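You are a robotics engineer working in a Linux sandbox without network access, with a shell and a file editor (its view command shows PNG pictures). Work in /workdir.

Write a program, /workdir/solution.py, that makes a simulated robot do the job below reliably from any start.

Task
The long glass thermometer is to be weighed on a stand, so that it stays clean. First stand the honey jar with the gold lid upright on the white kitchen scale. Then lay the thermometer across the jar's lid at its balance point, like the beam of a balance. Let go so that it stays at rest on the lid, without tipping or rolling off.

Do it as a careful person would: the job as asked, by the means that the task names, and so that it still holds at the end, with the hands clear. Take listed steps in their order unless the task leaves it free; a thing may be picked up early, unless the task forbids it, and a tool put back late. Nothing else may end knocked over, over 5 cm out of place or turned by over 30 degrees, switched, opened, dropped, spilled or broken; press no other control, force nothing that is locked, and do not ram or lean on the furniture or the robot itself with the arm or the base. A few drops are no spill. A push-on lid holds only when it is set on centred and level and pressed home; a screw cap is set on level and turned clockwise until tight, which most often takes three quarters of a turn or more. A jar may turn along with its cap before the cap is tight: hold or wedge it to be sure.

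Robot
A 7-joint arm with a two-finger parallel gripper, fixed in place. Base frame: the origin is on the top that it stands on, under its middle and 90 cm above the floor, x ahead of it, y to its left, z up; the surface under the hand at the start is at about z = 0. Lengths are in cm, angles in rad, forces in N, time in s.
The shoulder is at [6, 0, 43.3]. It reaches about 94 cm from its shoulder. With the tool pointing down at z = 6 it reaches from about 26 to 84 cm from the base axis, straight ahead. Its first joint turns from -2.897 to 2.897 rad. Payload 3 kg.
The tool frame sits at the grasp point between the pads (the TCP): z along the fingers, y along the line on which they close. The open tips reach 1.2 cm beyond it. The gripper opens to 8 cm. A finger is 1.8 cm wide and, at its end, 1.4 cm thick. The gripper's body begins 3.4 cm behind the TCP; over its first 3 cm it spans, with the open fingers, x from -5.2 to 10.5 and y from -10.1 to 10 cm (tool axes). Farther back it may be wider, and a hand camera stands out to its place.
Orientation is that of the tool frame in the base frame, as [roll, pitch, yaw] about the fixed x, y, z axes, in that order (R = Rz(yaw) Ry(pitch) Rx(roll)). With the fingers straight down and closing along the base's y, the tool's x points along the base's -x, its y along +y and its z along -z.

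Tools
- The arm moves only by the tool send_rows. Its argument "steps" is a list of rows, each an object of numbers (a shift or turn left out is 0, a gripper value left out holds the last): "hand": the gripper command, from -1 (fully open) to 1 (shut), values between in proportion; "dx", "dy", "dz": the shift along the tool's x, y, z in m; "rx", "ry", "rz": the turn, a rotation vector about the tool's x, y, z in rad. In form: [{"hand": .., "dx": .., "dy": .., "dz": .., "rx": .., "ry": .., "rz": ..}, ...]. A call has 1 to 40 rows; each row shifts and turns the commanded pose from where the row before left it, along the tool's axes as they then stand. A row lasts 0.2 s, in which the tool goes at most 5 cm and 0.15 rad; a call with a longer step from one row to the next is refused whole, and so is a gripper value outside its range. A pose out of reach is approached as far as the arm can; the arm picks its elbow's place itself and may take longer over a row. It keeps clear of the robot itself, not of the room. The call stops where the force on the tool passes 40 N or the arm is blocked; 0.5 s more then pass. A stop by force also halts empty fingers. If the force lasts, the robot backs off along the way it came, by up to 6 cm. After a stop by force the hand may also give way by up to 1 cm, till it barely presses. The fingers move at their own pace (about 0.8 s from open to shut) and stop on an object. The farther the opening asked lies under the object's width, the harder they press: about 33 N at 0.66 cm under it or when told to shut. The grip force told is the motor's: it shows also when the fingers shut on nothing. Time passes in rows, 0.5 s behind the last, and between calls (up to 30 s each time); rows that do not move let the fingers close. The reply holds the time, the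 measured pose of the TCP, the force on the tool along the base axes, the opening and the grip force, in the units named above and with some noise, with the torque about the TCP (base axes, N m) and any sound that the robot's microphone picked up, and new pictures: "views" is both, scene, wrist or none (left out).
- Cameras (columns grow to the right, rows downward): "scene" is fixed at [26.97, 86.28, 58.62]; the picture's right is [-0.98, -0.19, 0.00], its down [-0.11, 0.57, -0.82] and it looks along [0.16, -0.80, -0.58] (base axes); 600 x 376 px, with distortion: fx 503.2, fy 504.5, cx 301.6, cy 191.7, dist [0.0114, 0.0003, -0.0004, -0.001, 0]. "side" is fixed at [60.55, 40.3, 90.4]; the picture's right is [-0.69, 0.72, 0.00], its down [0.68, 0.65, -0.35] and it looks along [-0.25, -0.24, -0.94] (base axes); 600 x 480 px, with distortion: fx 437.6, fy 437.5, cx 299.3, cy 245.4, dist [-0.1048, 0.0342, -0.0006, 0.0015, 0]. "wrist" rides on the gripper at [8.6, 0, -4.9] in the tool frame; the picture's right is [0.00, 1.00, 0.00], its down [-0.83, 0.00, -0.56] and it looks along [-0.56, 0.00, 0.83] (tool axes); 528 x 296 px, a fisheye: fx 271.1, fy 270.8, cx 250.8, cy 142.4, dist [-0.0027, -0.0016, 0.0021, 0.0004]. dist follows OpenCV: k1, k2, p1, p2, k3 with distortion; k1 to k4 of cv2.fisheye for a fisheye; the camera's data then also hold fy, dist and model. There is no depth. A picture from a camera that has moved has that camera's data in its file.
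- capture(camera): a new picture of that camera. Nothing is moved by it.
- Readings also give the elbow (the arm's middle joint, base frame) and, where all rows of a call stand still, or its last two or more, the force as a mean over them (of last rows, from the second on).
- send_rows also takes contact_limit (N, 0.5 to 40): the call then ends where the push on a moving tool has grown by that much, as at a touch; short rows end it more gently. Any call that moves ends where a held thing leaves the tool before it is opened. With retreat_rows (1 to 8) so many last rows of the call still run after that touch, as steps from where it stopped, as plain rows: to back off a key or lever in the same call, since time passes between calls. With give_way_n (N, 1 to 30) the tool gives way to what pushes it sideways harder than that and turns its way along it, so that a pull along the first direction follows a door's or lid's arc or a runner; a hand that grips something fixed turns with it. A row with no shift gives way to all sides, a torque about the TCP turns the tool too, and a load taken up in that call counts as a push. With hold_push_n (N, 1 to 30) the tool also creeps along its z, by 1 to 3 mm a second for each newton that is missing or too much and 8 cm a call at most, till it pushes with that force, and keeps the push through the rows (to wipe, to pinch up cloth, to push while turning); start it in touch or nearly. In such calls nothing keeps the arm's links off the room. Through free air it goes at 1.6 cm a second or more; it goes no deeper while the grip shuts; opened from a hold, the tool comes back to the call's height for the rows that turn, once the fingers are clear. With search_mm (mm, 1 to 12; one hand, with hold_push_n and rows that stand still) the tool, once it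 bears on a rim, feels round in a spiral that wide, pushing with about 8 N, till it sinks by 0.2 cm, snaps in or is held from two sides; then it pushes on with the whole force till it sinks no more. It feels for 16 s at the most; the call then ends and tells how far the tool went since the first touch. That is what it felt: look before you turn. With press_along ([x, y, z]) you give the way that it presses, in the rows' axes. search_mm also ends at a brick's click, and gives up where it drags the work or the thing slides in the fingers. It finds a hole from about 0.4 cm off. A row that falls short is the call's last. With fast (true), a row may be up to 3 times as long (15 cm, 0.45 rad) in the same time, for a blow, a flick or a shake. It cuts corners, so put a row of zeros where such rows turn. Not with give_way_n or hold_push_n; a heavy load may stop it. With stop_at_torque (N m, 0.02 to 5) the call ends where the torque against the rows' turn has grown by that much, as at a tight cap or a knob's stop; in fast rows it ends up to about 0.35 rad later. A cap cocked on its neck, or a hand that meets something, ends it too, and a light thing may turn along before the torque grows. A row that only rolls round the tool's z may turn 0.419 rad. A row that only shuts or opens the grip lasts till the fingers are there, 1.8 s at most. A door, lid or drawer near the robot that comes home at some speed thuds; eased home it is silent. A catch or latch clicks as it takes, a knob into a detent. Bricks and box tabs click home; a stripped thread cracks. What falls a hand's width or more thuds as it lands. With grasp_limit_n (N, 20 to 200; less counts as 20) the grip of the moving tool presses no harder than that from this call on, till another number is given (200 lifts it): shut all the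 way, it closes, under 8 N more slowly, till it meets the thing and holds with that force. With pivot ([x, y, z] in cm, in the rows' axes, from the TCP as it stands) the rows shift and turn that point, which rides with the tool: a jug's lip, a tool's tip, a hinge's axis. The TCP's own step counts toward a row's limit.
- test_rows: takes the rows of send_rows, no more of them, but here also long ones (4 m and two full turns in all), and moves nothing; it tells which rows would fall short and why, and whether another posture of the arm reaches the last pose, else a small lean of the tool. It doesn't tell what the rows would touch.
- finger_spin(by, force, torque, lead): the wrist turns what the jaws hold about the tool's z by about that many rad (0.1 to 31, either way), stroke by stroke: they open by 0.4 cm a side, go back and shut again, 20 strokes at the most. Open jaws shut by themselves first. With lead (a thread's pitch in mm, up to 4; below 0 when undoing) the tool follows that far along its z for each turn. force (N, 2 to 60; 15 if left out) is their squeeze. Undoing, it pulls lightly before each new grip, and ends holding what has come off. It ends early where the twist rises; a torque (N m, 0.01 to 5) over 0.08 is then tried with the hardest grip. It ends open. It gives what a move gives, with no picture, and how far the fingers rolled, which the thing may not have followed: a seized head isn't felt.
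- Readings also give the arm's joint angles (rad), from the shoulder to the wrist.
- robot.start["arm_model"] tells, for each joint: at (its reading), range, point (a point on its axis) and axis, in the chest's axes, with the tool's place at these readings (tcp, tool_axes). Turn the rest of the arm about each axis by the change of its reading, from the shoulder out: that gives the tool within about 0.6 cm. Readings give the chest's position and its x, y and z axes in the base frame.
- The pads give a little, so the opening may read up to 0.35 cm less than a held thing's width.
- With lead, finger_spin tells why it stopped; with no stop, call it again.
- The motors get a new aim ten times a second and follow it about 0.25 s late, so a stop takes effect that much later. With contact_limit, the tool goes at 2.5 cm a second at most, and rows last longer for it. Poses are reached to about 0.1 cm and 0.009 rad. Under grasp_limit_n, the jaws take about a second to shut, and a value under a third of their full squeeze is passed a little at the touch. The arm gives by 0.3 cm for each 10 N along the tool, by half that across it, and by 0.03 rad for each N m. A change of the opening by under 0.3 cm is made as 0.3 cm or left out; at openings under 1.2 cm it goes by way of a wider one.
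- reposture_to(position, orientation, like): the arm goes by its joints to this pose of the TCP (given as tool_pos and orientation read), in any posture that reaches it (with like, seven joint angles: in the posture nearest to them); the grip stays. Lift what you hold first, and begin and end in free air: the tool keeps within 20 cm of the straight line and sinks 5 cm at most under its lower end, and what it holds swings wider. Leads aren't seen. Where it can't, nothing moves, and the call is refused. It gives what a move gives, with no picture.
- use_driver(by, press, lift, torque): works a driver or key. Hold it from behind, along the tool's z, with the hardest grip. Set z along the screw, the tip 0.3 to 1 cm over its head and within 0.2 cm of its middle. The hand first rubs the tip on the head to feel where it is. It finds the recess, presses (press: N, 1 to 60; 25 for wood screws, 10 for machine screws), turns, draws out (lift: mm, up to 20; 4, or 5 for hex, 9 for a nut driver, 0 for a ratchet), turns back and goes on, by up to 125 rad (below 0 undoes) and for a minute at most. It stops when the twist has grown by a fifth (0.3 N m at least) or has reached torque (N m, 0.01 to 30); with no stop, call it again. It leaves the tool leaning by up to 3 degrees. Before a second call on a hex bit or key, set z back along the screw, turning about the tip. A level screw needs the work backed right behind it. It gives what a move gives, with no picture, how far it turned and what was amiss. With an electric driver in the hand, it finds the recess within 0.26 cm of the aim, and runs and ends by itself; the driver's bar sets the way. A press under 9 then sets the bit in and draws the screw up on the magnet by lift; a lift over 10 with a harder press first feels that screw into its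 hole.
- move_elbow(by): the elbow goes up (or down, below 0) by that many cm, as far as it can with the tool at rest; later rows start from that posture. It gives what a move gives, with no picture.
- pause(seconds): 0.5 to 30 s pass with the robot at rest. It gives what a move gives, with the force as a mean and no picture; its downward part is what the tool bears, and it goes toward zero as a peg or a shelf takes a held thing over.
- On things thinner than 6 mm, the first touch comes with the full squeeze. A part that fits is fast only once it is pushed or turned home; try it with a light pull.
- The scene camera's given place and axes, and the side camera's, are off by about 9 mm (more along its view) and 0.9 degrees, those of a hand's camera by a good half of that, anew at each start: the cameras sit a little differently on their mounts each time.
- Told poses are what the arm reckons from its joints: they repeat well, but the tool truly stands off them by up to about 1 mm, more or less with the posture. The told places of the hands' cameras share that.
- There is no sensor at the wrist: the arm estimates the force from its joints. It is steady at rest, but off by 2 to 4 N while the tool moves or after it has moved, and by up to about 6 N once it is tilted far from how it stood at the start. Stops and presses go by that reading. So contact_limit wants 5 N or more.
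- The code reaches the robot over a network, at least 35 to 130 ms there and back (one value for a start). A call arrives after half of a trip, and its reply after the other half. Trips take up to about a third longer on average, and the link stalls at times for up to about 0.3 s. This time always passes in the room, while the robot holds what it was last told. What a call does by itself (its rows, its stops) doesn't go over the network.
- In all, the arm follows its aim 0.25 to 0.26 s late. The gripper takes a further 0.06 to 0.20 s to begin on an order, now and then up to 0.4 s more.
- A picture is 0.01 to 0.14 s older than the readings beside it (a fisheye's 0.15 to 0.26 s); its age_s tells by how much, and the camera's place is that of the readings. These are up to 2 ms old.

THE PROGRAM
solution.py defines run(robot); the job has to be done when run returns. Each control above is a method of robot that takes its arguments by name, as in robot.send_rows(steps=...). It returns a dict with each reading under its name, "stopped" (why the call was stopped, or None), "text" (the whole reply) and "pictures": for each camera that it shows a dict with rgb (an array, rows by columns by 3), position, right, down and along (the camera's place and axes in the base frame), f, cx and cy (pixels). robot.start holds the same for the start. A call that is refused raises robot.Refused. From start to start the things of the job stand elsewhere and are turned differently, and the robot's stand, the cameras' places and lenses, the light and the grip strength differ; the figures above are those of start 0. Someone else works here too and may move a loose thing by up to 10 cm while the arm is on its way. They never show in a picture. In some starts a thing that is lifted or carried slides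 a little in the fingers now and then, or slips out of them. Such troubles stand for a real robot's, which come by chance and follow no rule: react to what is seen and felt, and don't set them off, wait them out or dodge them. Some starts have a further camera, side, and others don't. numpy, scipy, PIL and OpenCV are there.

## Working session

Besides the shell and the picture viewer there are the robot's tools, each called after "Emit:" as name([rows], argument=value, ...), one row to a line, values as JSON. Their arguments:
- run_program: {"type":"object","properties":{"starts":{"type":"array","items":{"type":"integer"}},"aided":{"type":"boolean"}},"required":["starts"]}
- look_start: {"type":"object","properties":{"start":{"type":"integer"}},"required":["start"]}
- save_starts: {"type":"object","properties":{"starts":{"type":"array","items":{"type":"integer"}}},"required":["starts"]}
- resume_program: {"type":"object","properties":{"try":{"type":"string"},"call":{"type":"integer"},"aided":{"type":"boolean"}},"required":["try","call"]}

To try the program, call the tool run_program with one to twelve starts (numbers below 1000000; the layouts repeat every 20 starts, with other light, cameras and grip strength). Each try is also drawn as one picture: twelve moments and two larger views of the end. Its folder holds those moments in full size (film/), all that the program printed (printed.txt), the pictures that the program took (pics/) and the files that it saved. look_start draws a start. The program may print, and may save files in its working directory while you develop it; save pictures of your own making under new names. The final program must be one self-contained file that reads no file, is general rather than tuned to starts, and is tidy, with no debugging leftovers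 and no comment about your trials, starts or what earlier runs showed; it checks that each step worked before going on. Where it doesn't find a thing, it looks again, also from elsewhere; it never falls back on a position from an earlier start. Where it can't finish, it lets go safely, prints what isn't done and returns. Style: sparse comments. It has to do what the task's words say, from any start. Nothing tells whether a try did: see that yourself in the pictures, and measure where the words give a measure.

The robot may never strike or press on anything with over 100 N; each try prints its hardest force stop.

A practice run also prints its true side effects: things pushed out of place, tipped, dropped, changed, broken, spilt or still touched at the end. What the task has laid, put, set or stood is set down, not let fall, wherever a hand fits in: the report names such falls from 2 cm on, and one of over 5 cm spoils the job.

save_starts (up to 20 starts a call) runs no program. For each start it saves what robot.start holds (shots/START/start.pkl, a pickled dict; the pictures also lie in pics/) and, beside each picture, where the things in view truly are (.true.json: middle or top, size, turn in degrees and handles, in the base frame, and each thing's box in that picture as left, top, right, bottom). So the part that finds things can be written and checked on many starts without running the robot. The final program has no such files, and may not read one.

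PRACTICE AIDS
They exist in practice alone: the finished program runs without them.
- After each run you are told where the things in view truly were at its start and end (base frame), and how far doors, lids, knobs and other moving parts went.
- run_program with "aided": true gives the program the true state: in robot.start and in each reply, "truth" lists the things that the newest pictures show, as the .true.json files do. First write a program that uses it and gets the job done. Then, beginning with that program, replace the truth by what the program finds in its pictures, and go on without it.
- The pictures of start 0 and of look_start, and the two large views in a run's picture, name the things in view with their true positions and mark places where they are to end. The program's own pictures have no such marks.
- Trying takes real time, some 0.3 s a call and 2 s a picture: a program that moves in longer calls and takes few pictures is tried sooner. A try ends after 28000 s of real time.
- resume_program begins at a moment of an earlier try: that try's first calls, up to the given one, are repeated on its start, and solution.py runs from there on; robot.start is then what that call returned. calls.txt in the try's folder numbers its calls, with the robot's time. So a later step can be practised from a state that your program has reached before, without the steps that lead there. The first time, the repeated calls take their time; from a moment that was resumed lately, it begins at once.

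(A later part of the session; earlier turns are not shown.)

Emit:
run_program(starts=[39,21,28,40,46,49,50,51,54,56,58,55])

```text
start 39: the program ran to its end; ended at 223 s after 102 calls; force stops 0; side effects: none; picture: runs/022_start39/film.png
truly, at the start (base frame, cm): honey jar middle [61.1, 44.1, 4.8], turned 45.0 degrees; kitchen scale pan top [33.1, 23.5, 1.8], turned -135.0 degrees; lab thermometer middle [61.4, 19.1, 0.6], turned -128.0 degrees; lid middle [61.1, 44.1, 9.3], turned 45.0 degrees; kitchen scale middle [31.8, 24.8, 0.9], turned -135.0 degrees; kettle switch middle [70.2, 16.9, 3.8], turned to 0.0 degrees (shut 0.0, open 14.0); kettle lid middle [77.8, 8.8, 21.5], turned to -0.0 degrees (shut 0.0, open 82.0); kettle middle [75.1, 8.2, 11.4], turned -165.0 degrees; kitchen scale tare button middle [21.8, 26.9, 1.9], slid to -0.0 (shut 0.0, open 0.2); kettle base middle [78.1, 9.0, 1.2], turned -165.0 degrees; measuring jug middle [85.9, 36.5, 7.3], turned -135.0 degrees
truly, at the end (base frame, cm): honey jar middle [32.7, 23.5, 6.6], turned 44.0 degrees; kitchen scale pan top [33.1, 23.5, 1.8], turned -135.0 degrees; lab thermometer middle [33.3, 24.2, 12.3], turned -129.0 degrees; lid middle [32.7, 23.5, 11.1], turned 44.0 degrees; kitchen scale middle [31.8, 24.8, 0.9], turned -135.0 degrees; kitchen scale tare button middle [21.8, 26.9, 1.9], slid to -0.0 (shut 0.0, open 0.2); kettle lid middle [77.8, 8.8, 21.5], turned to -0.0 degrees (shut 0.0, open 82.0); kettle switch middle [70.2, 16.9, 3.8], turned to 0.0 degrees (shut 0.0, open 14.0); kettle middle [75.1, 8.2, 11.4], turned -165.0 degrees; stock pot lid middle [38.5, -27.2, 27.9], turned -127.0 degrees
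truly, parts that move: kettle switch turns from 0 (shut) to 14 (open) degrees: 0 at the start, 0 to 0 on the way, 0 at the end; kettle lid turns from 0 (shut) to 82 (open) degrees: -0 at the start, -0 to -0 on the way, -0 at the end; kitchen scale tare button slides from 0 (shut) to 2 (open) mm: -0 at the start, -0 to -0 on the way, -0 at the end; narrow top drawer slides from 0 (shut) to 420 (open) mm: 0 at the start, 0 to 0 on the way, 0 at the end
 114.6 pull_rod_clear([57.07, 13.85] arr arr) -> None
 148.1 rod_stayed(. <0.75 58.51,20.63 232d z0.55> [58.08, 20.08]) -> False
 148.1 new_doubt(.) -> True
 148.1 grip_rod([58.08, 20.08] True) -> False
 222.9 rod_on_lid() -> <0.55 33.19,24.08 231d z12.35>
Done: the jar stands on the scale and the thermometer rests on its lid.
clock 222.9 views 15

start 21: the program ran to its end; ended at 134 s after 64 calls; force stops 0; side effects: none; picture: runs/022_start21/film.png
truly, at the start (base frame, cm): honey jar middle [51.7, 38.3, 4.8], turned -93.0 degrees; kitchen scale pan top [33.1, 23.5, 1.8], turned -135.0 degrees; lab thermometer middle [54.3, 15.8, 0.6], turned 23.0 degrees; lid middle [51.7, 38.3, 9.3], turned -93.0 degrees; stock pot lid middle [38.5, -27.2, 27.9], turned -127.0 degrees; induction plate plug middle [74.3, -27.6, 22.0], turned -135.0 degrees; stock pot middle [38.5, -27.2, 16.1], turned -127.0 degrees; kettle lid middle [77.8, 8.8, 21.5], turned to -0.0 degrees (shut 0.0, open 82.0); induction plate cord middle [69.0, -27.2, 5.4]; kettle middle [75.1, 8.2, 11.4], turned -165.0 degrees; induction plate middle [37.1, -25.8, 3.3], turned -135.0 degrees; kettle switch middle [70.2, 16.9, 3.8], turned to 0.0 degrees (shut 0.0, open 14.0); kettle base middle [78.1, 9.0, 1.2], turned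 -165.0 degrees; induction plate heat dial middle [19.0, -19.0, 3.7], turned to 210.0 degrees (shut 210.0, open 0.0)
truly, at the end (base frame, cm): honey jar middle [33.0, 23.4, 6.6], turned -94.0 degrees; kitchen scale pan top [33.1, 23.5, 1.8], turned -135.0 degrees; lab thermometer middle [32.3, 23.1, 12.3], turned 23.0 degrees; lid middle [33.0, 23.4, 11.1], turned -94.0 degrees; kitchen scale middle [31.8, 24.8, 0.9], turned -135.0 degrees; kitchen scale tare button middle [21.8, 26.9, 1.9], slid to -0.0 (shut 0.0, open 0.2); kettle lid middle [77.8, 8.8, 21.5], turned to -0.0 degrees (shut 0.0, open 82.0); kettle switch middle [70.2, 16.9, 3.8], turned to 0.0 degrees (shut 0.0, open 14.0); stock pot lid middle [38.5, -27.2, 27.9], turned -127.0 degrees; kettle middle [75.1, 8.2, 11.4], turned -165.0 degrees
truly, parts that move: kettle lid turns from 0 (shut) to 82 (open) degrees: -0 at the start, -0 to -0 on the way, -0 at the end; kettle switch turns from 0 (shut) to 14 (open) degrees: 0 at the start, 0 to 0 on the way, 0 at the end; induction plate heat dial turns from 210 (shut) to 0 (open) degrees: 210 at the start, 210 to 210 on the way, 210 at the end; kitchen scale tare button slides from 0 (shut) to 2 (open) mm: -0 at the start, -0 to -0 on the way, -0 at the end; narrow top drawer slides from 0 (shut) to 420 (open) mm: 0 at the start, 0 to 0 on the way, 0 at the end
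 134.0 rod_on_lid() -> <0.56 32.49,23.01 24d z12.35>
Done: the jar stands on the scale and the thermometer rests on its lid.
clock 134.0 views 8

start 28: the program ran to its end; ended at 77 s after 47 calls; force stops 0; side effects: honey jar tipped; picture: runs/022_start28/film.png
truly, at the start (base frame, cm): honey jar middle [48.6, 41.4, 4.8], turned -70.0 degrees; kitchen scale pan top [33.1, 23.5, 1.8], turned -135.0 degrees; lab thermometer middle [61.1, 21.2, 0.6], turned -133.0 degrees; lid middle [48.6, 41.4, 9.3], turned -70.0 degrees; kettle lid middle [77.8, 8.8, 21.5], turned to -0.0 degrees (shut 0.0, open 82.0); kettle middle [75.1, 8.1, 11.4], turned -165.0 degrees; stock pot lid middle [38.5, -27.2, 27.9], turned -127.0 degrees; kettle switch middle [70.2, 16.8, 3.8], turned to 0.0 degrees (shut 0.0, open 14.0); stock pot middle [38.5, -27.2, 16.1], turned -127.0 degrees; induction plate plug middle [74.3, -27.6, 22.0], turned -135.0 degrees; kitchen scale middle [31.8, 24.7, 0.9], turned -135.0 degrees; kettle base middle [78.1, 9.0, 1.2], turned -165.0 degrees
truly, at the end (base frame, cm): honey jar middle [42.9, 46.9, 3.5], turned -135.0 degrees; kitchen scale pan top [33.1, 23.5, 1.8], turned -135.0 degrees; lab thermometer middle [61.1, 21.2, 0.6], turned -133.0 degrees; lid middle [39.8, 50.0, 3.5], turned -135.0 degrees; kitchen scale middle [31.8, 24.7, 0.9], turned -135.0 degrees; kitchen scale tare button middle [21.8, 26.9, 1.9], slid to -0.0 (shut 0.0, open 0.2); kettle switch middle [70.2, 16.8, 3.8], turned to 0.0 degrees (shut 0.0, open 14.0); kettle lid middle [77.8, 8.8, 21.5], turned to -0.0 degrees (shut 0.0, open 82.0); kettle middle [75.1, 8.1, 11.4], turned -165.0 degrees
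truly, parts that move: kettle lid turns from 0 (shut) to 82 (open) degrees: -0 at the start, -0 to -0 on the way, -0 at the end; kettle switch turns from 0 (shut) to 14 (open) degrees: 0 at the start, 0 to 0 on the way, 0 at the end; kitchen scale tare button slides from 0 (shut) to 2 (open) mm: -0 at the start, -0 to -0 on the way, -0 at the end
  39.5 carry_jar() -> False
Not done (the jar was not found): the jar is not on the scale and the thermometer is not balanced on the lid.
clock 76.5 views 10

start 40: the program ran to its end; ended at 149 s after 74 calls; force stops 0; side effects: none; picture: runs/022_start40/film.png
truly, at the start (base frame, cm): honey jar middle [56.0, 43.6, 4.8], turned 49.0 degrees; kitchen scale pan top [33.1, 23.5, 1.8], turned -135.0 degrees; lab thermometer middle [56.8, 23.6, 0.6], turned -145.0 degrees; lid middle [56.0, 43.6, 9.3], turned 49.0 degrees; kitchen scale tare button middle [21.8, 26.9, 1.9], slid to -0.0 (shut 0.0, open 0.2); kitchen scale middle [31.8, 24.8, 0.9], turned -135.0 degrees
truly, at the end (base frame, cm): honey jar middle [33.3, 23.6, 6.6], turned 49.0 degrees; kitchen scale pan top [33.1, 23.5, 1.8], turned -135.0 degrees; lab thermometer middle [33.8, 24.1, 12.3], turned -146.0 degrees; lid middle [33.3, 23.6, 11.1], turned 49.0 degrees; kitchen scale middle [31.8, 24.8, 0.9], turned -135.0 degrees; kitchen scale tare button middle [21.8, 26.9, 1.9], slid to -0.0 (shut 0.0, open 0.2); kettle lid middle [77.8, 8.8, 21.5], turned to -0.0 degrees (shut 0.0, open 82.0); kettle switch middle [70.2, 16.9, 3.8], turned to 0.0 degrees (shut 0.0, open 14.0); stock pot lid middle [38.5, -27.2, 27.9], turned -127.0 degrees; kettle middle [75.1, 8.2, 11.4], turned -165.0 degrees
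truly, parts that move: kitchen scale tare button slides from 0 (shut) to 2 (open) mm: -0 at the start, -0 to -0 on the way, -0 at the end; kettle switch turns from 0 (shut) to 14 (open) degrees: 0 at the start, 0 to 0 on the way, 0 at the end; kettle lid turns from 0 (shut) to 82 (open) degrees: -0 at the start, -0 to -0 on the way, -0 at the end
  82.6 new_doubt(.) -> True
  82.6 grip_rod([55.77, 22.92] True) -> False
 148.6 rod_on_lid() -> <0.56 33.79,23.93 214d z12.35>
Done: the jar stands on the scale and the thermometer rests on its lid.
clock 148.6 views 9

start 46: the program ran to its end; ended at 148 s after 72 calls; force stops 0; side effects: none; picture: runs/022_start46/film.png
truly, at the start (base frame, cm): honey jar middle [54.4, 38.3, 4.8], turned -54.0 degrees; kitchen scale pan top [33.1, 23.5, 1.8], turned -135.0 degrees; lab thermometer middle [52.6, 27.3, 0.6], turned 143.0 degrees; lid middle [54.4, 38.3, 9.3], turned -54.0 degrees; kitchen scale middle [31.8, 24.8, 0.9], turned -135.0 degrees; kitchen scale tare button middle [21.8, 26.9, 1.9], slid to -0.0 (shut 0.0, open 0.2); narrow top drawer middle [32.5, 17.0, -15.2], slid to 0.0 (shut 0.0, open 42.0)
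truly, at the end (base frame, cm): honey jar middle [33.5, 23.6, 6.6], turned -54.0 degrees; kitchen scale pan top [33.1, 23.5, 1.8], turned -135.0 degrees; lab thermometer middle [34.2, 23.1, 12.3], turned 142.0 degrees; lid middle [33.5, 23.6, 11.1], turned -54.0 degrees; kitchen scale middle [31.8, 24.8, 0.9], turned -135.0 degrees; kitchen scale tare button middle [21.8, 26.9, 1.9], slid to -0.0 (shut 0.0, open 0.2); kettle lid middle [77.8, 8.8, 21.5], turned to -0.0 degrees (shut 0.0, open 82.0); kettle switch middle [70.2, 16.9, 3.8], turned to 0.0 degrees (shut 0.0, open 14.0); stock pot lid middle [38.5, -27.2, 27.9], turned -127.0 degrees; kettle middle [75.1, 8.2, 11.4], turned -165.0 degrees
truly, parts that move: kitchen scale tare button slides from 0 (shut) to 2 (open) mm: -0 at the start, -0 to -0 on the way, -0 at the end; narrow top drawer slides from 0 (shut) to 420 (open) mm: 0 at the start, 0 to 0 on the way, 0 at the end; kettle switch turns from 0 (shut) to 14 (open) degrees: 0 at the start, 0 to 0 on the way, 0 at the end; kettle lid turns from 0 (shut) to 82 (open) degrees: -0 at the start, -0 to -0 on the way, -0 at the end
  83.6 new_doubt(.) -> True
  83.6 grip_rod([52.07, 27.84] True) -> False
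 147.8 rod_on_lid() -> <0.59 34.05,23.25 143d z12.35>
Done: the jar stands on the scale and the thermometer rests on its lid.
clock 147.8 views 8

start 49: the program ran to its end; ended at 169 s after 83 calls; force stops 0; side effects: none; picture: runs/022_start49/film.png
truly, at the start (base frame, cm): honey jar middle [54.9, 40.2, 4.8], turned -142.0 degrees; kitchen scale pan top [33.1, 23.5, 1.8], turned -135.0 degrees; lab thermometer middle [60.0, 18.7, 0.6], turned -130.0 degrees; lid middle [54.9, 40.2, 9.3], turned -142.0 degrees; kitchen scale tare button middle [21.8, 26.9, 1.9], slid to -0.0 (shut 0.0, open 0.2); kitchen scale middle [31.8, 24.8, 0.9], turned -135.0 degrees
truly, at the end (base frame, cm): honey jar middle [33.2, 23.4, 6.6], turned -142.0 degrees; kitchen scale pan top [33.1, 23.5, 1.8], turned -135.0 degrees; lab thermometer middle [33.7, 24.1, 12.3], turned -130.0 degrees; lid middle [33.2, 23.4, 11.1], turned -142.0 degrees; kitchen scale middle [31.8, 24.8, 0.9], turned -135.0 degrees; kitchen scale tare button middle [21.8, 26.9, 1.9], slid to -0.0 (shut 0.0, open 0.2); kettle lid middle [77.8, 8.8, 21.5], turned to -0.0 degrees (shut 0.0, open 82.0); kettle switch middle [70.2, 16.9, 3.8], turned to 0.0 degrees (shut 0.0, open 14.0); stock pot lid middle [38.5, -27.2, 27.9], turned -127.0 degrees; kettle middle [75.1, 8.2, 11.4], turned -165.0 degrees
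truly, parts that move: kitchen scale tare button slides from 0 (shut) to 2 (open) mm: -0 at the start, -0 to -0 on the way, -0 at the end; kettle lid turns from 0 (shut) to 82 (open) degrees: -0 at the start, -0 to -0 on the way, -0 at the end; kettle switch turns from 0 (shut) to 14 (open) degrees: 0 at the start, 0 to 0 on the way, 0 at the end; narrow top drawer slides from 0 (shut) to 420 (open) mm: 0 at the start, 0 to 0 on the way, 0 at the end
 105.6 pull_rod_clear([57.15, 15.32] arr arr) -> None
 169.2 rod_on_lid() -> <0.53 33.67,23.86 229d z12.35>
Done: the jar stands on the scale and the thermometer rests on its lid.
clock 169.2 views 11

start 50: the program ran to its end; ended at 125 s after 64 calls; force stops 0; side effects: none; picture: runs/022_start50/film.png
truly, at the start (base frame, cm): honey jar middle [55.3, 45.3, 4.8], turned 130.0 degrees; kitchen scale pan top [33.1, 23.5, 1.8], turned -135.0 degrees; lab thermometer middle [58.7, 19.0, 0.6], turned -152.0 degrees; lid middle [55.3, 45.3, 9.3], turned 130.0 degrees; stock pot lid middle [38.5, -27.2, 27.9], turned -127.0 degrees; stock pot middle [38.5, -27.2, 16.1], turned -127.0 degrees; kettle lid middle [77.8, 8.8, 21.5], turned to -0.0 degrees (shut 0.0, open 82.0); induction plate plug middle [74.3, -27.6, 22.0], turned -135.0 degrees; induction plate middle [37.1, -25.8, 3.3], turned -135.0 degrees; kettle middle [75.1, 8.2, 11.4], turned -165.0 degrees; induction plate cord middle [69.0, -27.2, 5.4]; kettle switch middle [70.2, 16.9, 3.8], turned to 0.0 degrees (shut 0.0, open 14.0); induction plate heat dial middle [19.0, -19.0, 3.7], turned to 210.0 degrees (shut 210.0, open 0.0); kettle base middle [78.1, 9.0, 1.2], turned -165.0 degrees
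truly, at the end (base frame, cm): honey jar middle [33.2, 23.5, 6.6], turned 130.0 degrees; kitchen scale pan top [33.1, 23.5, 1.8], turned -135.0 degrees; lab thermometer middle [33.9, 24.1, 12.3], turned -152.0 degrees; lid middle [33.2, 23.5, 11.1], turned 130.0 degrees; kitchen scale middle [31.8, 24.8, 0.9], turned -135.0 degrees; kitchen scale tare button middle [21.8, 26.9, 1.9], slid to -0.0 (shut 0.0, open 0.2); kettle lid middle [77.8, 8.8, 21.5], turned to -0.0 degrees (shut 0.0, open 82.0); kettle switch middle [70.2, 16.9, 3.8], turned to 0.0 degrees (shut 0.0, open 14.0); stock pot lid middle [38.5, -27.2, 27.9], turned -127.0 degrees; kettle middle [75.1, 8.2, 11.4], turned -165.0 degrees
truly, parts that move: kettle lid turns from 0 (shut) to 82 (open) degrees: -0 at the start, -0 to -0 on the way, -0 at the end; kettle switch turns from 0 (shut) to 14 (open) degrees: 0 at the start, 0 to 0 on the way, 0 at the end; induction plate heat dial turns from 210 (shut) to 0 (open) degrees: 210 at the start, 210 to 210 on the way, 210 at the end; kitchen scale tare button slides from 0 (shut) to 2 (open) mm: -0 at the start, -0 to -0 on the way, -0 at the end; narrow top drawer slides from 0 (shut) to 420 (open) mm: 0 at the start, 0 to 0 on the way, 0 at the end
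 124.8 rod_on_lid() -> <0.51 33.64,23.91 208d z12.35>
Done: the jar stands on the scale and the thermometer rests on its lid.
clock 124.8 views 8

start 51: the program ran to its end; ended at 137 s after 68 calls; force stops 0; side effects: none; picture: runs/022_start51/film.png
truly, at the start (base frame, cm): honey jar middle [57.9, 51.1, 4.8], turned -157.0 degrees; kitchen scale pan top [33.1, 23.5, 1.8], turned -135.0 degrees; lab thermometer middle [59.1, 23.5, 0.6], turned -128.0 degrees; lid middle [57.9, 51.1, 9.3], turned -157.0 degrees; stock pot lid middle [38.5, -27.2, 27.9], turned -127.0 degrees; kettle lid middle [77.8, 8.8, 21.5], turned to -0.0 degrees (shut 0.0, open 82.0); stock pot middle [38.5, -27.2, 16.1], turned -127.0 degrees; induction plate plug middle [74.3, -27.6, 22.0], turned -135.0 degrees; kettle middle [75.1, 8.2, 11.4], turned -165.0 degrees; induction plate middle [37.1, -25.8, 3.3], turned -135.0 degrees; kettle switch middle [70.2, 16.9, 3.8], turned to 0.0 degrees (shut 0.0, open 14.0); induction plate cord middle [69.0, -27.2, 5.4]; kitchen scale middle [31.8, 24.8, 0.9], turned -135.0 degrees; kettle base middle [78.1, 9.0, 1.2], turned -165.0 degrees; induction plate heat dial middle [19.0, -19.0, 3.7], turned to 210.0 degrees (shut 210.0, open 0.0)
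truly, at the end (base frame, cm): honey jar middle [32.9, 23.5, 6.6], turned -157.0 degrees; kitchen scale pan top [33.1, 23.5, 1.8], turned -135.0 degrees; lab thermometer middle [33.5, 24.3, 12.3], turned -128.0 degrees; lid middle [32.9, 23.5, 11.1], turned -157.0 degrees; kitchen scale middle [31.8, 24.8, 0.9], turned -135.0 degrees; kitchen scale tare button middle [21.8, 26.9, 1.9], slid to -0.0 (shut 0.0, open 0.2); kettle lid middle [77.8, 8.8, 21.5], turned to -0.0 degrees (shut 0.0, open 82.0); kettle switch middle [70.2, 16.9, 3.8], turned to 0.0 degrees (shut 0.0, open 14.0); stock pot lid middle [38.5, -27.2, 27.9], turned -127.0 degrees; kettle middle [75.1, 8.2, 11.4], turned -165.0 degrees
truly, parts that move: kettle lid turns from 0 (shut) to 82 (open) degrees: -0 at the start, -0 to -0 on the way, -0 at the end; kettle switch turns from 0 (shut) to 14 (open) degrees: 0 at the start, 0 to 0 on the way, 0 at the end; induction plate heat dial turns from 210 (shut) to 0 (open) degrees: 210 at the start, 210 to 210 on the way, 210 at the end; kitchen scale tare button slides from 0 (shut) to 2 (open) mm: -0 at the start, -0 to -0 on the way, -0 at the end; narrow top drawer slides from 0 (shut) to 420 (open) mm: 0 at the start, 0 to 0 on the way, 0 at the end
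 136.5 rod_on_lid() -> <0.59 33.55,24.19 232d z12.35>
Done: the jar stands on the scale and the thermometer rests on its lid.
clock 136.5 views 10

start 54: the program ran to its end; ended at 162 s after 81 calls; force stops 0; side effects: none; picture: runs/022_start54/film.png
truly, at the start (base frame, cm): honey jar middle [54.2, 39.9, 4.8], turned -49.0 degrees; kitchen scale pan top [33.1, 23.5, 1.8], turned -135.0 degrees; lab thermometer middle [56.4, 16.8, 0.6], turned 56.0 degrees; lid middle [54.2, 39.9, 9.3], turned -49.0 degrees; kitchen scale tare button middle [21.8, 26.9, 1.9], slid to -0.0 (shut 0.0, open 0.2); kitchen scale middle [31.8, 24.7, 0.9], turned -135.0 degrees
truly, at the end (base frame, cm): honey jar middle [32.9, 23.4, 6.6], turned -49.0 degrees; kitchen scale pan top [33.1, 23.5, 1.8], turned -135.0 degrees; lab thermometer middle [32.4, 22.8, 12.3], turned 56.0 degrees; lid middle [32.9, 23.4, 11.1], turned -49.0 degrees; kitchen scale middle [31.8, 24.7, 0.9], turned -135.0 degrees; kitchen scale tare button middle [21.8, 26.9, 1.9], slid to -0.0 (shut 0.0, open 0.2); kettle lid middle [77.8, 8.8, 21.5], turned to -0.0 degrees (shut 0.0, open 82.0); kettle switch middle [70.2, 16.8, 3.8], turned to 0.0 degrees (shut 0.0, open 14.0); kettle middle [75.1, 8.1, 11.4], turned -165.0 degrees; stock pot lid middle [38.5, -27.2, 27.9], turned -127.0 degrees
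truly, parts that move: kitchen scale tare button slides from 0 (shut) to 2 (open) mm: -0 at the start, -0 to -0 on the way, -0 at the end; kettle lid turns from 0 (shut) to 82 (open) degrees: -0 at the start, -0 to -0 on the way, -0 at the end; kettle switch turns from 0 (shut) to 14 (open) degrees: 0 at the start, 0 to 0 on the way, 0 at the end; narrow top drawer slides from 0 (shut) to 420 (open) mm: 0 at the start, 0 to 0 on the way, 0 at the end
 100.7 rod_stayed(. <0.72 56.42,16.97 56d z0.55> [56.77, 17.58]) -> False
 100.7 new_doubt(.) -> True
 100.7 grip_rod([56.81, 17.55] True) -> False
 162.3 rod_on_lid() -> <0.54 32.37,22.75 55d z12.35>
Done: the jar stands on the scale and the thermometer rests on its lid.
clock 162.3 views 11

start 56: the program ran to its end; ended at 125 s after 64 calls; force stops 0; side effects: none; picture: runs/022_start56/film.png
truly, at the start (base frame, cm): honey jar middle [59.5, 44.8, 4.8], turned 113.0 degrees; kitchen scale pan top [36.6, 27.0, 1.8], turned -135.0 degrees; lab thermometer middle [57.6, 19.6, 0.6], turned 51.0 degrees; lid middle [59.5, 44.8, 9.3], turned 113.0 degrees; stock pot lid middle [42.1, -23.7, 27.9], turned -127.0 degrees; kettle lid middle [81.3, 12.4, 21.5], turned to -0.0 degrees (shut 0.0, open 82.0); stock pot middle [42.1, -23.7, 16.1], turned -127.0 degrees; kettle middle [78.6, 11.7, 11.4], turned -165.0 degrees; induction plate plug middle [77.9, -24.1, 22.0], turned -135.0 degrees; kettle switch middle [73.8, 20.4, 3.8], turned to 0.0 degrees (shut 0.0, open 14.0); induction plate middle [40.6, -22.3, 3.3], turned -135.0 degrees; induction plate cord middle [72.5, -23.7, 5.4]; kettle base middle [81.6, 12.5, 1.2], turned -165.0 degrees; kitchen scale middle [35.3, 28.3, 0.9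], turned -135.0 degrees
truly, at the end (base frame, cm): honey jar middle [36.8, 27.0, 6.6], turned 113.0 degrees; kitchen scale pan top [36.6, 27.0, 1.8], turned -135.0 degrees; lab thermometer middle [36.5, 26.5, 12.3], turned 51.0 degrees; lid middle [36.8, 27.0, 11.1], turned 113.0 degrees; kitchen scale tare button middle [25.4, 30.5, 1.9], slid to -0.0 (shut 0.0, open 0.2); kitchen scale middle [35.3, 28.3, 0.9], turned -135.0 degrees
truly, parts that move: kettle lid turns from 0 (shut) to 82 (open) degrees: -0 at the start, -0 to -0 on the way, -0 at the end; kettle switch turns from 0 (shut) to 14 (open) degrees: 0 at the start, 0 to 0 on the way, 0 at the end; kitchen scale tare button slides from 0 (shut) to 2 (open) mm: -0 at the start, -0 to -0 on the way, -0 at the end; narrow top drawer slides from 0 (shut) to 420 (open) mm: 0 at the start, 0 to 0 on the way, 0 at the end
 124.8 rod_on_lid() -> <0.57 36.46,26.63 51d z12.35>
Done: the jar stands on the scale and the thermometer rests on its lid.
clock 124.8 views 8

start 58: the program ran to its end; ended at 133 s after 67 calls; force stops 0; side effects: none; picture: runs/022_start58/film.png
truly, at the start (base frame, cm): honey jar middle [57.3, 43.5, 4.8], turned -167.0 degrees; kitchen scale pan top [33.1, 23.5, 1.8], turned -135.0 degrees; lab thermometer middle [58.3, 25.0, 0.6], turned -127.0 degrees; lid middle [57.3, 43.5, 9.3], turned -167.0 degrees; stock pot lid middle [38.5, -27.2, 27.9], turned -127.0 degrees; kettle lid middle [77.8, 8.8, 21.5], turned to -0.0 degrees (shut 0.0, open 82.0); stock pot middle [38.5, -27.2, 16.1], turned -127.0 degrees; kettle middle [75.1, 8.2, 11.4], turned -165.0 degrees; kettle switch middle [70.2, 16.9, 3.8], turned to 0.0 degrees (shut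 0.0, open 14.0); induction plate middle [37.1, -25.8, 3.3], turned -135.0 degrees; induction plate plug middle [74.3, -27.6, 22.0], turned -135.0 degrees; kitchen scale middle [31.8, 24.8, 0.9], turned -135.0 degrees; induction plate cord middle [69.0, -27.2, 5.4]; kettle base middle [78.1, 9.0, 1.2], turned -165.0 degrees; kitchen scale tare button middle [21.8, 26.9, 1.9], slid to -0.0 (shut 0.0, open 0.2)
truly, at the end (base frame, cm): honey jar middle [33.1, 23.7, 6.6], turned -166.0 degrees; kitchen scale pan top [33.1, 23.5, 1.8], turned -135.0 degrees; lab thermometer middle [33.5, 24.4, 12.3], turned -127.0 degrees; lid middle [33.1, 23.7, 11.1], turned -166.0 degrees; kitchen scale middle [31.8, 24.8, 0.9], turned -135.0 degrees; kitchen scale tare button middle [21.8, 26.9, 1.9], slid to -0.0 (shut 0.0, open 0.2); kettle lid middle [77.8, 8.8, 21.5], turned to -0.0 degrees (shut 0.0, open 82.0); kettle switch middle [70.2, 16.9, 3.8], turned to 0.0 degrees (shut 0.0, open 14.0); stock pot lid middle [38.5, -27.2, 27.9], turned -127.0 degrees; kettle middle [75.1, 8.2, 11.4], turned -165.0 degrees
truly, parts that move: kettle lid turns from 0 (shut) to 82 (open) degrees: -0 at the start, -0 to -0 on the way, -0 at the end; kettle switch turns from 0 (shut) to 14 (open) degrees: 0 at the start, 0 to 0 on the way, 0 at the end; kitchen scale tare button slides from 0 (shut) to 2 (open) mm: -0 at the start, -0 to -0 on the way, -0 at the end; narrow top drawer slides from 0 (shut) to 420 (open) mm: 0 at the start, 0 to 0 on the way, 0 at the end
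 132.5 rod_on_lid() -> <0.53 33.27,24.21 232d z12.35>
Done: the jar stands on the scale and the thermometer rests on its lid.
clock 132.5 views 9

start 55: the program ran to its end; ended at 218 s after 99 calls; force stops 0; side effects: none; picture: runs/022_start55/film.png
truly, at the start (base frame, cm): honey jar middle [50.1, 45.0, 4.8], turned -37.0 degrees; kitchen scale pan top [33.1, 23.5, 1.8], turned -135.0 degrees; lab thermometer middle [57.8, 20.4, 0.6], turned -135.0 degrees; lid middle [50.1, 45.0, 9.3], turned -37.0 degrees; stock pot lid middle [38.5, -27.2, 27.9], turned -127.0 degrees; kettle lid middle [77.8, 8.8, 21.5], turned to -0.0 degrees (shut 0.0, open 82.0); stock pot middle [38.5, -27.2, 16.1], turned -127.0 degrees; kettle middle [75.1, 8.1, 11.4], turned -165.0 degrees; kettle switch middle [70.2, 16.8, 3.8], turned to 0.0 degrees (shut 0.0, open 14.0); induction plate middle [37.1, -25.8, 3.3], turned -135.0 degrees; kitchen scale middle [31.8, 24.7, 0.9], turned -135.0 degrees; induction plate plug middle [74.3, -27.6, 22.0], turned -135.0 degrees; kettle base middle [78.1, 9.0, 1.2], turned -165.0 degrees; induction plate cord middle [69.0, -27.2, 5.4]; induction plate heat dial middle [19.0, -19.0, 3.7], turned to 210.0 degrees (shut 210.0, open 0.0); kitchen scale tare button middle [21.8, 26.9, 1.9], slid to -0.0 (shut 0.0, open 0.2)
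truly, at the end (base frame, cm): honey jar middle [33.4, 23.6, 6.6], turned -36.0 degrees; kitchen scale pan top [33.1, 23.5, 1.8], turned -135.0 degrees; lab thermometer middle [34.0, 24.2, 12.3], turned -136.0 degrees; lid middle [33.4, 23.6, 11.1], turned -36.0 degrees; kitchen scale middle [31.8, 24.7, 0.9], turned -135.0 degrees; kitchen scale tare button middle [21.8, 26.9, 1.9], slid to -0.0 (shut 0.0, open 0.2); kettle lid middle [77.8, 8.8, 21.5], turned to -0.0 degrees (shut 0.0, open 82.0); kettle switch middle [70.2, 16.8, 3.8], turned to 0.0 degrees (shut 0.0, open 14.0); stock pot lid middle [38.5, -27.2, 27.9], turned -127.0 degrees; kettle middle [75.1, 8.1, 11.4], turned -165.0 degrees
truly, parts that move: kettle lid turns from 0 (shut) to 82 (open) degrees: -0 at the start, -0 to -0 on the way, -0 at the end; kettle switch turns from 0 (shut) to 14 (open) degrees: 0 at the start, 0 to 0 on the way, 0 at the end; induction plate heat dial turns from 210 (shut) to 0 (open) degrees: 210 at the start, 210 to 210 on the way, 210 at the end; kitchen scale tare button slides from 0 (shut) to 2 (open) mm: -0 at the start, -0 to -0 on the way, -0 at the end; narrow top drawer slides from 0 (shut) to 420 (open) mm: 0 at the start, 0 to 0 on the way, 0 at the end; narrow middle drawer slides from 0 (shut) to 420 (open) mm: 0 at the start, 0 to 0 on the way, 0 at the end
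  97.5 rod_stayed(. <0.73 57.76,20.28 224d z0.55> [56.2, 18.74]) -> False
  97.5 new_doubt(.) -> True
  97.5 grip_rod([56.19, 18.74] True) -> False
 154.4 pull_rod_clear([57.65, 6.47] arr arr) -> None
 218.0 rod_on_lid() -> <0.54 34.08,24.12 224d z12.35>
Done: the jar stands on the scale and the thermometer rests on its lid.
clock 218.0 views 14
```

```bash
cd /workdir/runs/022_start28 && cat trace.txt | cut -c1-230; cat calls.txt | cut -c1-160; ls pics film
```

```text
   0.0 find_scale([55.76, 9.2, 0.0] 45) -> <0.64 29.28,25.93 135d z1.80>
   0.0 spot(.) -> <0.64 29.28,25.93 135d z1.80>
   0.0 find_lid([55.76, 9.2, 0.0] 45) -> <0.90 45.22,42.72 0d z11.68>
   0.0 spot(.) -> <0.90 45.22,42.72 0d z11.68>
   0.0 find_rod([55.76, 9.2, 0.0] 45) -> <0.64 58.42,22.43 228d z0.55>
   0.0 spot(.) -> <0.64 58.42,22.43 228d z0.55>
   6.0 set_gap(8) -> None p[51.34, 6.06, 33.68] F[-0.1, -0.1, 0.1] gap 8.01 q[0.1, -0.1, 0.0, 2.5, 0.0, 0.8, 0.1] 
   7.8 swing([41.25, 28.26, 32.0] 0.60) -> True p[41.21, 28.28, 31.97] F[-0.3, -0.6, 0.3] gap 8.01 q[0.6, -0.1, 0.1, 2.5, 0.0, 0.7, 0.1] 
  11.5 swing([41.25, 28.26, 32.0] 2.00) -> True p[41.25, 28.24, 31.94] F[-0.8, -0.5, 2.1] gap 8.01 q[0.7, -0.1, -0.0, 2.5, -0.0, 0.7, -1.3] 
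  15.2 swing([41.25, 28.26, 32.0] 3.40) -> True p[41.23, 28.23, 31.98] F[0.8, 0.4, 0.2] gap 8.01 q[0.8, -0.1, -0.1, 2.5, -0.0, 0.7, -2.7] 
  16.2 find_scale([29.28, 25.93] 14) -> None
  16.2 find_scale([29.28, 25.93] 14) -> None
  16.2 find_scale([29.28, 25.93] 14) -> <0.74 31.68,24.66 135d z1.80>
  16.2 display_side(<0.74 31.68,24.66 135d z1.80>) -> 0.00
  16.2 display_side(<0.74 31.68,24.66 135d z1.80>) -> 0.00
  16.2 display_side(<0.74 31.68,24.66 135d z1.80>) -> 0.03
  21.3 swing([37.59, 35.51, 27.0] 0.76) -> True p[37.55, 35.5, 26.99] F[-1.7, -2.0, -0.5] gap 8.01 q[0.8, 0.1, 0.1, 2.5, -0.0, 0.6, 0.1] 
  22.2 find_lid([45.22, 42.72] 14) -> <0.96 48.29,41.20 0d z10.43>
  22.2 locate(. . <0.90 45.22,42.72 0d z11.68>) -> <0.96 48.29,41.20 0d z10.43>
  22.2 find_lid([48.29, 41.2] 13 11.80) -> <0.97 48.29,41.20 0d z10.42>
  22.2 find_scale([31.68, 24.66] 13) -> None
  22.2 jar_on_pan(.) -> False
  23.5 set_gap(8) -> None p[37.55, 35.48, 26.99] F[-1.9, -1.9, -0.5] gap 8.01 q[0.8, 0.1, 0.1, 2.5, -0.0, 0.6, 0.1] 
  24.9 swing([48.29, 41.2, 23.0] 0.71) -> True p[48.33, 41.16, 22.98] F[-0.6, -1.4, 0.3] gap 8.01 q[0.8, 0.4, -0.0, 2.1, 0.0, 0.7, 0.1] 
  29.1 move([48.29, 41.2, 13.92] 2) -> True p[48.29, 41.22, 13.85] F[-0.6, -2.5, 3.1] gap 8.01 q[0.8, 0.6, -0.0, 2.0, 0.0, 0.5, 0.1] 
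  30.1 find_lid([48.29, 41.2] 12 10.42) -> <1.00 48.52,41.39 0d z9.98>
  32.8 move([48.52, 41.39, 8.63] 1) -> True p[48.49, 41.37, 8.6] F[-0.9, -0.1, 0.3] gap 8.01 q[0.8, 0.7, -0.0, 2.0, 0.0, 0.4, 0.1] 
  33.7 find_lid([48.52, 41.39] 12 9.98) -> <0.82 48.44,41.34 0d z10.06>
  35.6 set_gap(0) -> None p[48.51, 41.4, 8.72] F[-1.7, -0.8, 2.5] gap 5.92 q[0.8, 0.7, -0.0, 2.0, 0.0, 0.4, 0.1] 
  35.6 grip_jar(0.71) -> True
  36.5 move([48.52, 41.39, 9.83]) -> True p[48.47, 41.36, 9.75] F[0.6, -0.6, -4.8] gap 5.92 q[0.8, 0.7, -0.0, 2.0, 0.0, 0.4, 0.1] 
  37.5 find_lid([48.52, 41.39, 9.83] 2 11.18) -> <0.93 48.42,41.47 0d z11.04>
  37.5 holds_jar() -> True
  39.5 move([48.52, 41.39, 13.15]) -> False p[48.48, 41.4, 13.14] F[1.1, -0.1, -0.2] gap 2.06 q[0.8, 0.6, -0.0, 2.0, 0.0, 0.5, 0.1] stopped in row 6: the held thing left the tool; the commanded pose is 
  39.5 carry_jar() -> False
  42.8 set_gap(1.60) -> None p[48.48, 41.39, 13.11] F[1.5, 0.5, -0.4] gap 1.61 q[0.8, 0.6, -0.0, 2.0, 0.0, 0.5, 0.1] 
  44.5 set_gap(4) -> None p[48.48, 41.38, 13.11] F[1.3, 0.5, -0.5] gap 3.99 q[0.8, 0.6, -0.0, 2.0, 0.0, 0.5, 0.1] 
  45.9 move([48.48, 41.4, 17.14] 1) -> True p[48.49, 41.38, 17.17] F[0.1, -1.6, 0.3] gap 3.99 q[0.8, 0.5, -0.0, 2.0, 0.0, 0.6, 0.1] 
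  45.9 put_back() -> None
  46.8 move([48.48, 41.4, 22.0] 3.00) -> True p[48.44, 41.33, 22.05] F[1.3, -0.5, -0.5] gap 3.99 q[0.8, 0.4, 0.0, 2.1, -0.0, 0.6, 0.1] 
  50.2 swing([39.85, 18.05, 27.0] 2.46) -> True p[39.89, 18.02, 27.01] F[-0.7, 0.7, 0.3] gap 3.99 q[0.7, -0.2, -0.2, 2.8, -0.1, 0.6, -1.9] 
  51.2 find_scale([31.68, 24.66] 14) -> <0.86 31.90,24.73 135d z1.80>
  51.2 locate(. . <0.74 31.68,24.66 135d z1.80>) -> <0.86 31.90,24.73 135d z1.80>
  54.9 swing([40.5, 34.58, 27.0] 0.71) -> True p[40.5, 34.56, 27.02] F[1.7, -1.1, 0.0] gap 3.99 q[0.7, 0.1, 0.1, 2.4, -0.0, 0.6, 0.1] 
  55.9 find_lid([48.48, 41.4] 14) -> None
  55.9 find_lid([55.76, 9.2, 0.0] 45) -> None
  55.9 find_lid([35.7, 28.45, 0.0] 45) -> None
  55.9 spot(.) -> None
  58.9 swing([51.94, 31.49, 27.0] 1.91) -> True p[51.93, 31.48, 27.0] F[-0.6, -0.7, 0.8] gap 3.99 q[0.6, 0.3, 0.0, 2.2, -0.0, 0.7, -1.3] 
  59.8 find_lid([48.48, 41.4] 35) -> None
  59.8 find_lid([55.76, 9.2, 0.0] 45) -> None
  59.8 find_lid([35.7, 28.45, 0.0] 45) -> None
  59.8 spot(.) -> None
  64.7 swing([39.23, 46.37, 27.0] -0.49) -> True p[39.21, 46.36, 26.99] F[0.6, -2.8, -0.6] gap 3.99 q[0.9, 0.3, 0.0, 2.1, -0.0, 0.7, 1.4] 
  65.7 find_lid([48.48, 41.4] 35) -> None
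  65.7 find_lid([55.76, 9.2, 0.0] 45) -> None
  65.7 find_lid([35.7, 28.45, 0.0] 45) -> None
  65.7 spot(.) -> None
  71.7 swing([58.0, 36.98, 27.0] 2.71) -> True p[58.03, 37.02, 27.04] F[-0.5, 0.1, 0.8] gap 3.99 q[0.6, 0.5, 0.0, 1.9, -0.0, 0.8, -2.1] 
  72.6 find_lid([48.48, 41.4] 35) -> None
  72.6 find_lid([55.76, 9.2, 0.0] 45) -> None
  72.6 find_lid([35.7, 28.45, 0.0] 45) -> None
  72.6 spot(.) -> None
  75.6 swing([45.74, 31.26, 27.0] 1.31) -> True p[45.71, 31.23, 26.99] F[-0.2, -2.6, 0.8] gap 3.99 q[0.7, 0.1, -0.0, 2.4, -0.0, 0.6, -0.6] 
  76.5 find_lid([48.48, 41.4] 35) -> None
1 0.1 s capture
2 0.6 s capture
3 0.7 s capture
4 6.0 s send_rows
5 7.8 s reposture_to
6 8.8 s send_rows
7 11.5 s reposture_to
8 12.4 s send_rows
9 15.2 s reposture_to
10 16.2 s send_rows
11 21.3 s reposture_to
12 22.2 s send_rows
13 23.5 s send_rows
14 24.9 s reposture_to
15 29.1 s send_rows
16 30.1 s send_rows
17 32.8 s send_rows
18 33.7 s send_rows
19 35.6 s send_rows
20 36.5 s send_rows
21 37.5 s send_rows
22 39.5 s send_rows
23 41.0 s pause
24 42.8 s send_rows
25 44.5 s send_rows
26 45.9 s send_rows
27 46.8 s send_rows
28 50.2 s reposture_to
29 51.2 s send_rows
30 54.9 s reposture_to
31 55.9 s send_rows
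32 56.1 s capture
33 56.2 s capture
34 58.9 s reposture_to
35 59.8 s send_rows
36 60.1 s capture
37 60.2 s capture
38 64.7 s reposture_to
39 65.7 s send_rows
40 66.0 s capture
41 66.1 s capture
42 71.7 s reposture_to
43 72.6 s send_rows
44 72.8 s capture
45 72.9 s capture
46 75.6 s reposture_to
47 76.5 s send_rows
film:
00_0s.png
01_1s.png
02_1s.png
03_11s.png
04_29s.png
05_36s.png
06_47s.png
07_55s.png
08_60s.png
09_66s.png
10_72s.png
11_77s.png

pics:
000_scene.json
000_scene.png
000_side.json
000_side.png
000_wrist.json
000_wrist.png
001_scene.json
001_scene.png
002_scene.json
002_scene.png
003_scene.json
003_scene.png
007_wrist.json
007_wrist.png
010_wrist.json
010_wrist.png
012_wrist.json
012_wrist.png
015_wrist.json
015_wrist.png
020_wrist.json
020_wrist.png
022_wrist.json
022_wrist.png
026_wrist.json
026_wrist.png
036_wrist.json
036_wrist.png
039_wrist.json
039_wrist.png
040_scene.json
040_scene.png
041_side.json
041_side.png
043_wrist.json
043_wrist.png
044_scene.json
044_scene.png
045_side.json
045_side.png
047_wrist.json
047_wrist.png
049_scene.json
049_scene.png
050_side.json
050_side.png
053_wrist.json
053_wrist.png
054_scene.json
054_scene.png
055_side.json
055_side.png
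057_wrist.json
057_wrist.png
```

View /workdir/runs/022_start28/film.png

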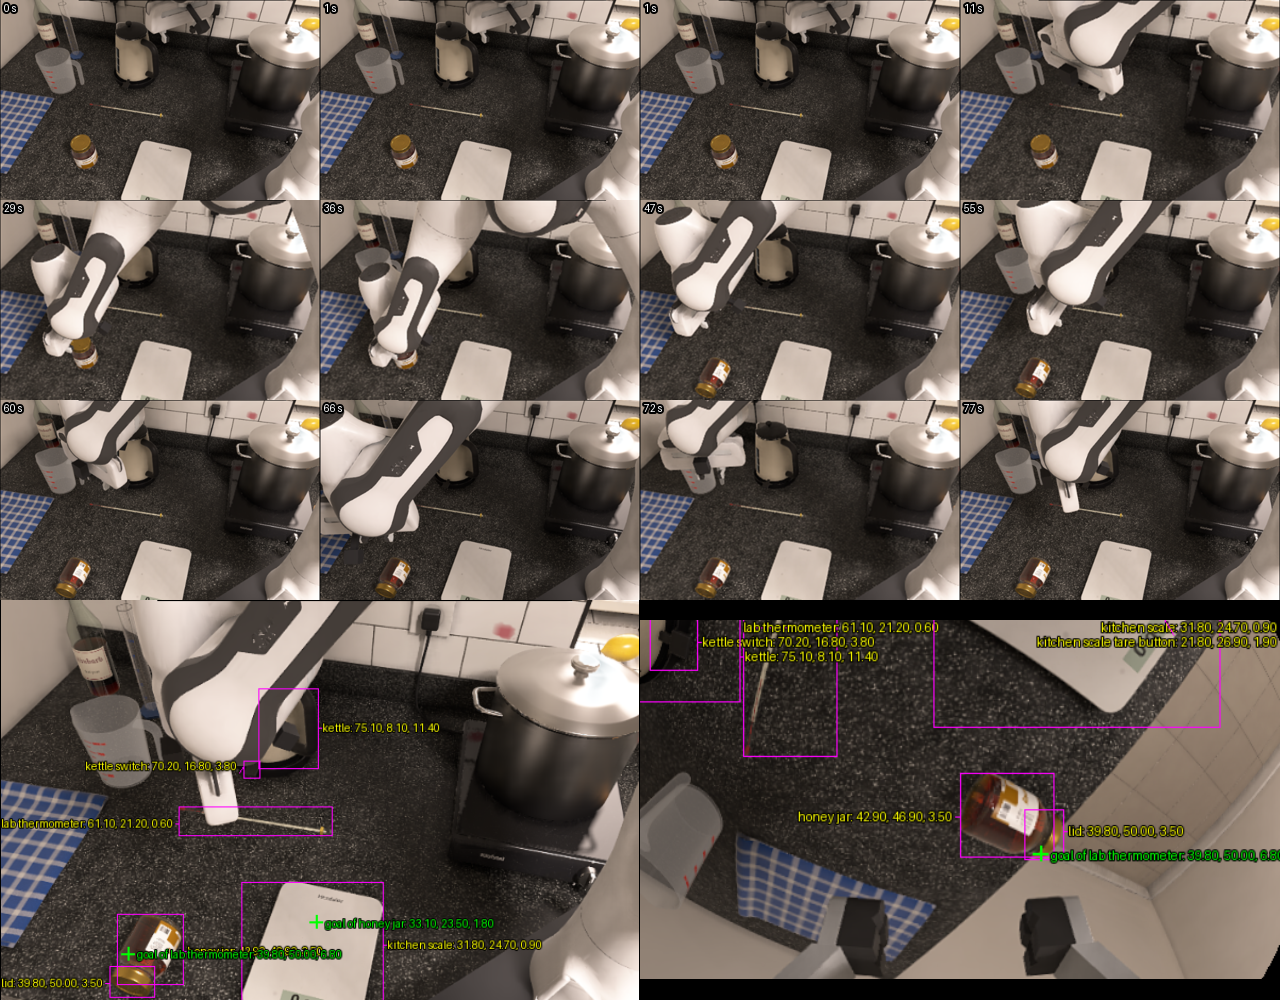

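```bash
cd /workdir/dev && cat lg.py; cat t17.py | head -40; cat x5.py | head -60; python - <<'E'
import cv2,numpy as np
ims=[cv2.imread(f'/workdir/runs/022_start28/pics/{n}_wrist.png') for n in ('026','039','043','047','053','057')]
ims=[cv2.resize(i,None,fx=1.4,fy=1.4) for i in ims]
cv2.imwrite('/workdir/dev/a.png',np.vstack([np.hstack(ims[i:i+2]) for i in (0,2,4)]))
E
```

```text
import pickle,glob,numpy as np,cv2
def load(run): return pickle.load(open(f'/workdir/runs/{run}/log.pkl','rb'))
def mont(ims,cols,out,labels=None,sc=1):
    o=[]
    for i,im in enumerate(ims):
        if im.ndim==2: im=np.dstack([im]*3)
        im=np.clip(im,0,255).astype(np.uint8).copy()
        if sc!=1: im=cv2.resize(im,None,fx=sc,fy=sc,interpolation=cv2.INTER_CUBIC if sc>1 else cv2.INTER_AREA)
        if labels: cv2.putText(im,str(labels[i]),(4,16),0,0.5,(255,255,0),1)
        o.append(im)
    h=max(i.shape[0] for i in o); w=max(i.shape[1] for i in o)
    o=[cv2.copyMakeBorder(i,0,h-i.shape[0]+2,0,w-i.shape[1]+2,0) for i in o]
    while len(o)%cols: o.append(np.zeros_like(o[0]))
    cv2.imwrite(out,np.vstack([np.hstack(o[k:k+cols]) for k in range(0,len(o),cols)])[:,:,::-1])
from t15 import *
import copy
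for r,truth in ((39,(61.1,44.1)),(21,(51.7,38.3)),(28,(48.6,41.4))):
    run=f'021_start{r}'; V=views(run); vs=[v for v in V if 13.2<v.told_place[2]<13.9]
    for crop in (0,12,24,36):
        o=[]
        for v in vs[:1]+vs[3:5]:
            w=copy.copy(v); w.rgb=v.rgb[:296-crop]
            for d in ((0,0,0),(0.3,-0.3,0.45),(0,0,-0.5)):
                f=find_lid(w,np.array(truth)+d[:2],3,10+d[2]); o.append('None' if f is None else '%.2f/%.1f/%+.1f'%(f.score,apart(f.xy,np.array(truth)),f.z-10))
        print(r,crop,*o)
# absent lid: false positives in high views
n=0;fp=0
for run in ('021_start22','021_start27','021_start31','021_start36','012_start22','012_start25'):
    for v in views(run):
        if v.place[2]<25: continue
        for near in ((70,20),(45,0),(70,58),(30,45)):
            f=find_lid(v,np.array(near,float),10); n+=1
            if f: fp+=1; print(run,near,round(f.score,2),f.xy.round(1),round(f.z,1))
print(n,fp)

def run(robot):
    job = Job(robot)
    job.counter = Counter((40, 30))
    job.picked_at = job.arm.place
    _fl = find_lid
    def fl(*a):
        r = _fl(*a); print(r and (r.xy.round(2), round(r.z, 2)), job.arm.state['tool_pos'], job.arm.state['ft_force']); return r
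    globals()['find_lid'] = fl
    job.let_go()
    job.arm.rise(22); job.arm.wait(2)
```

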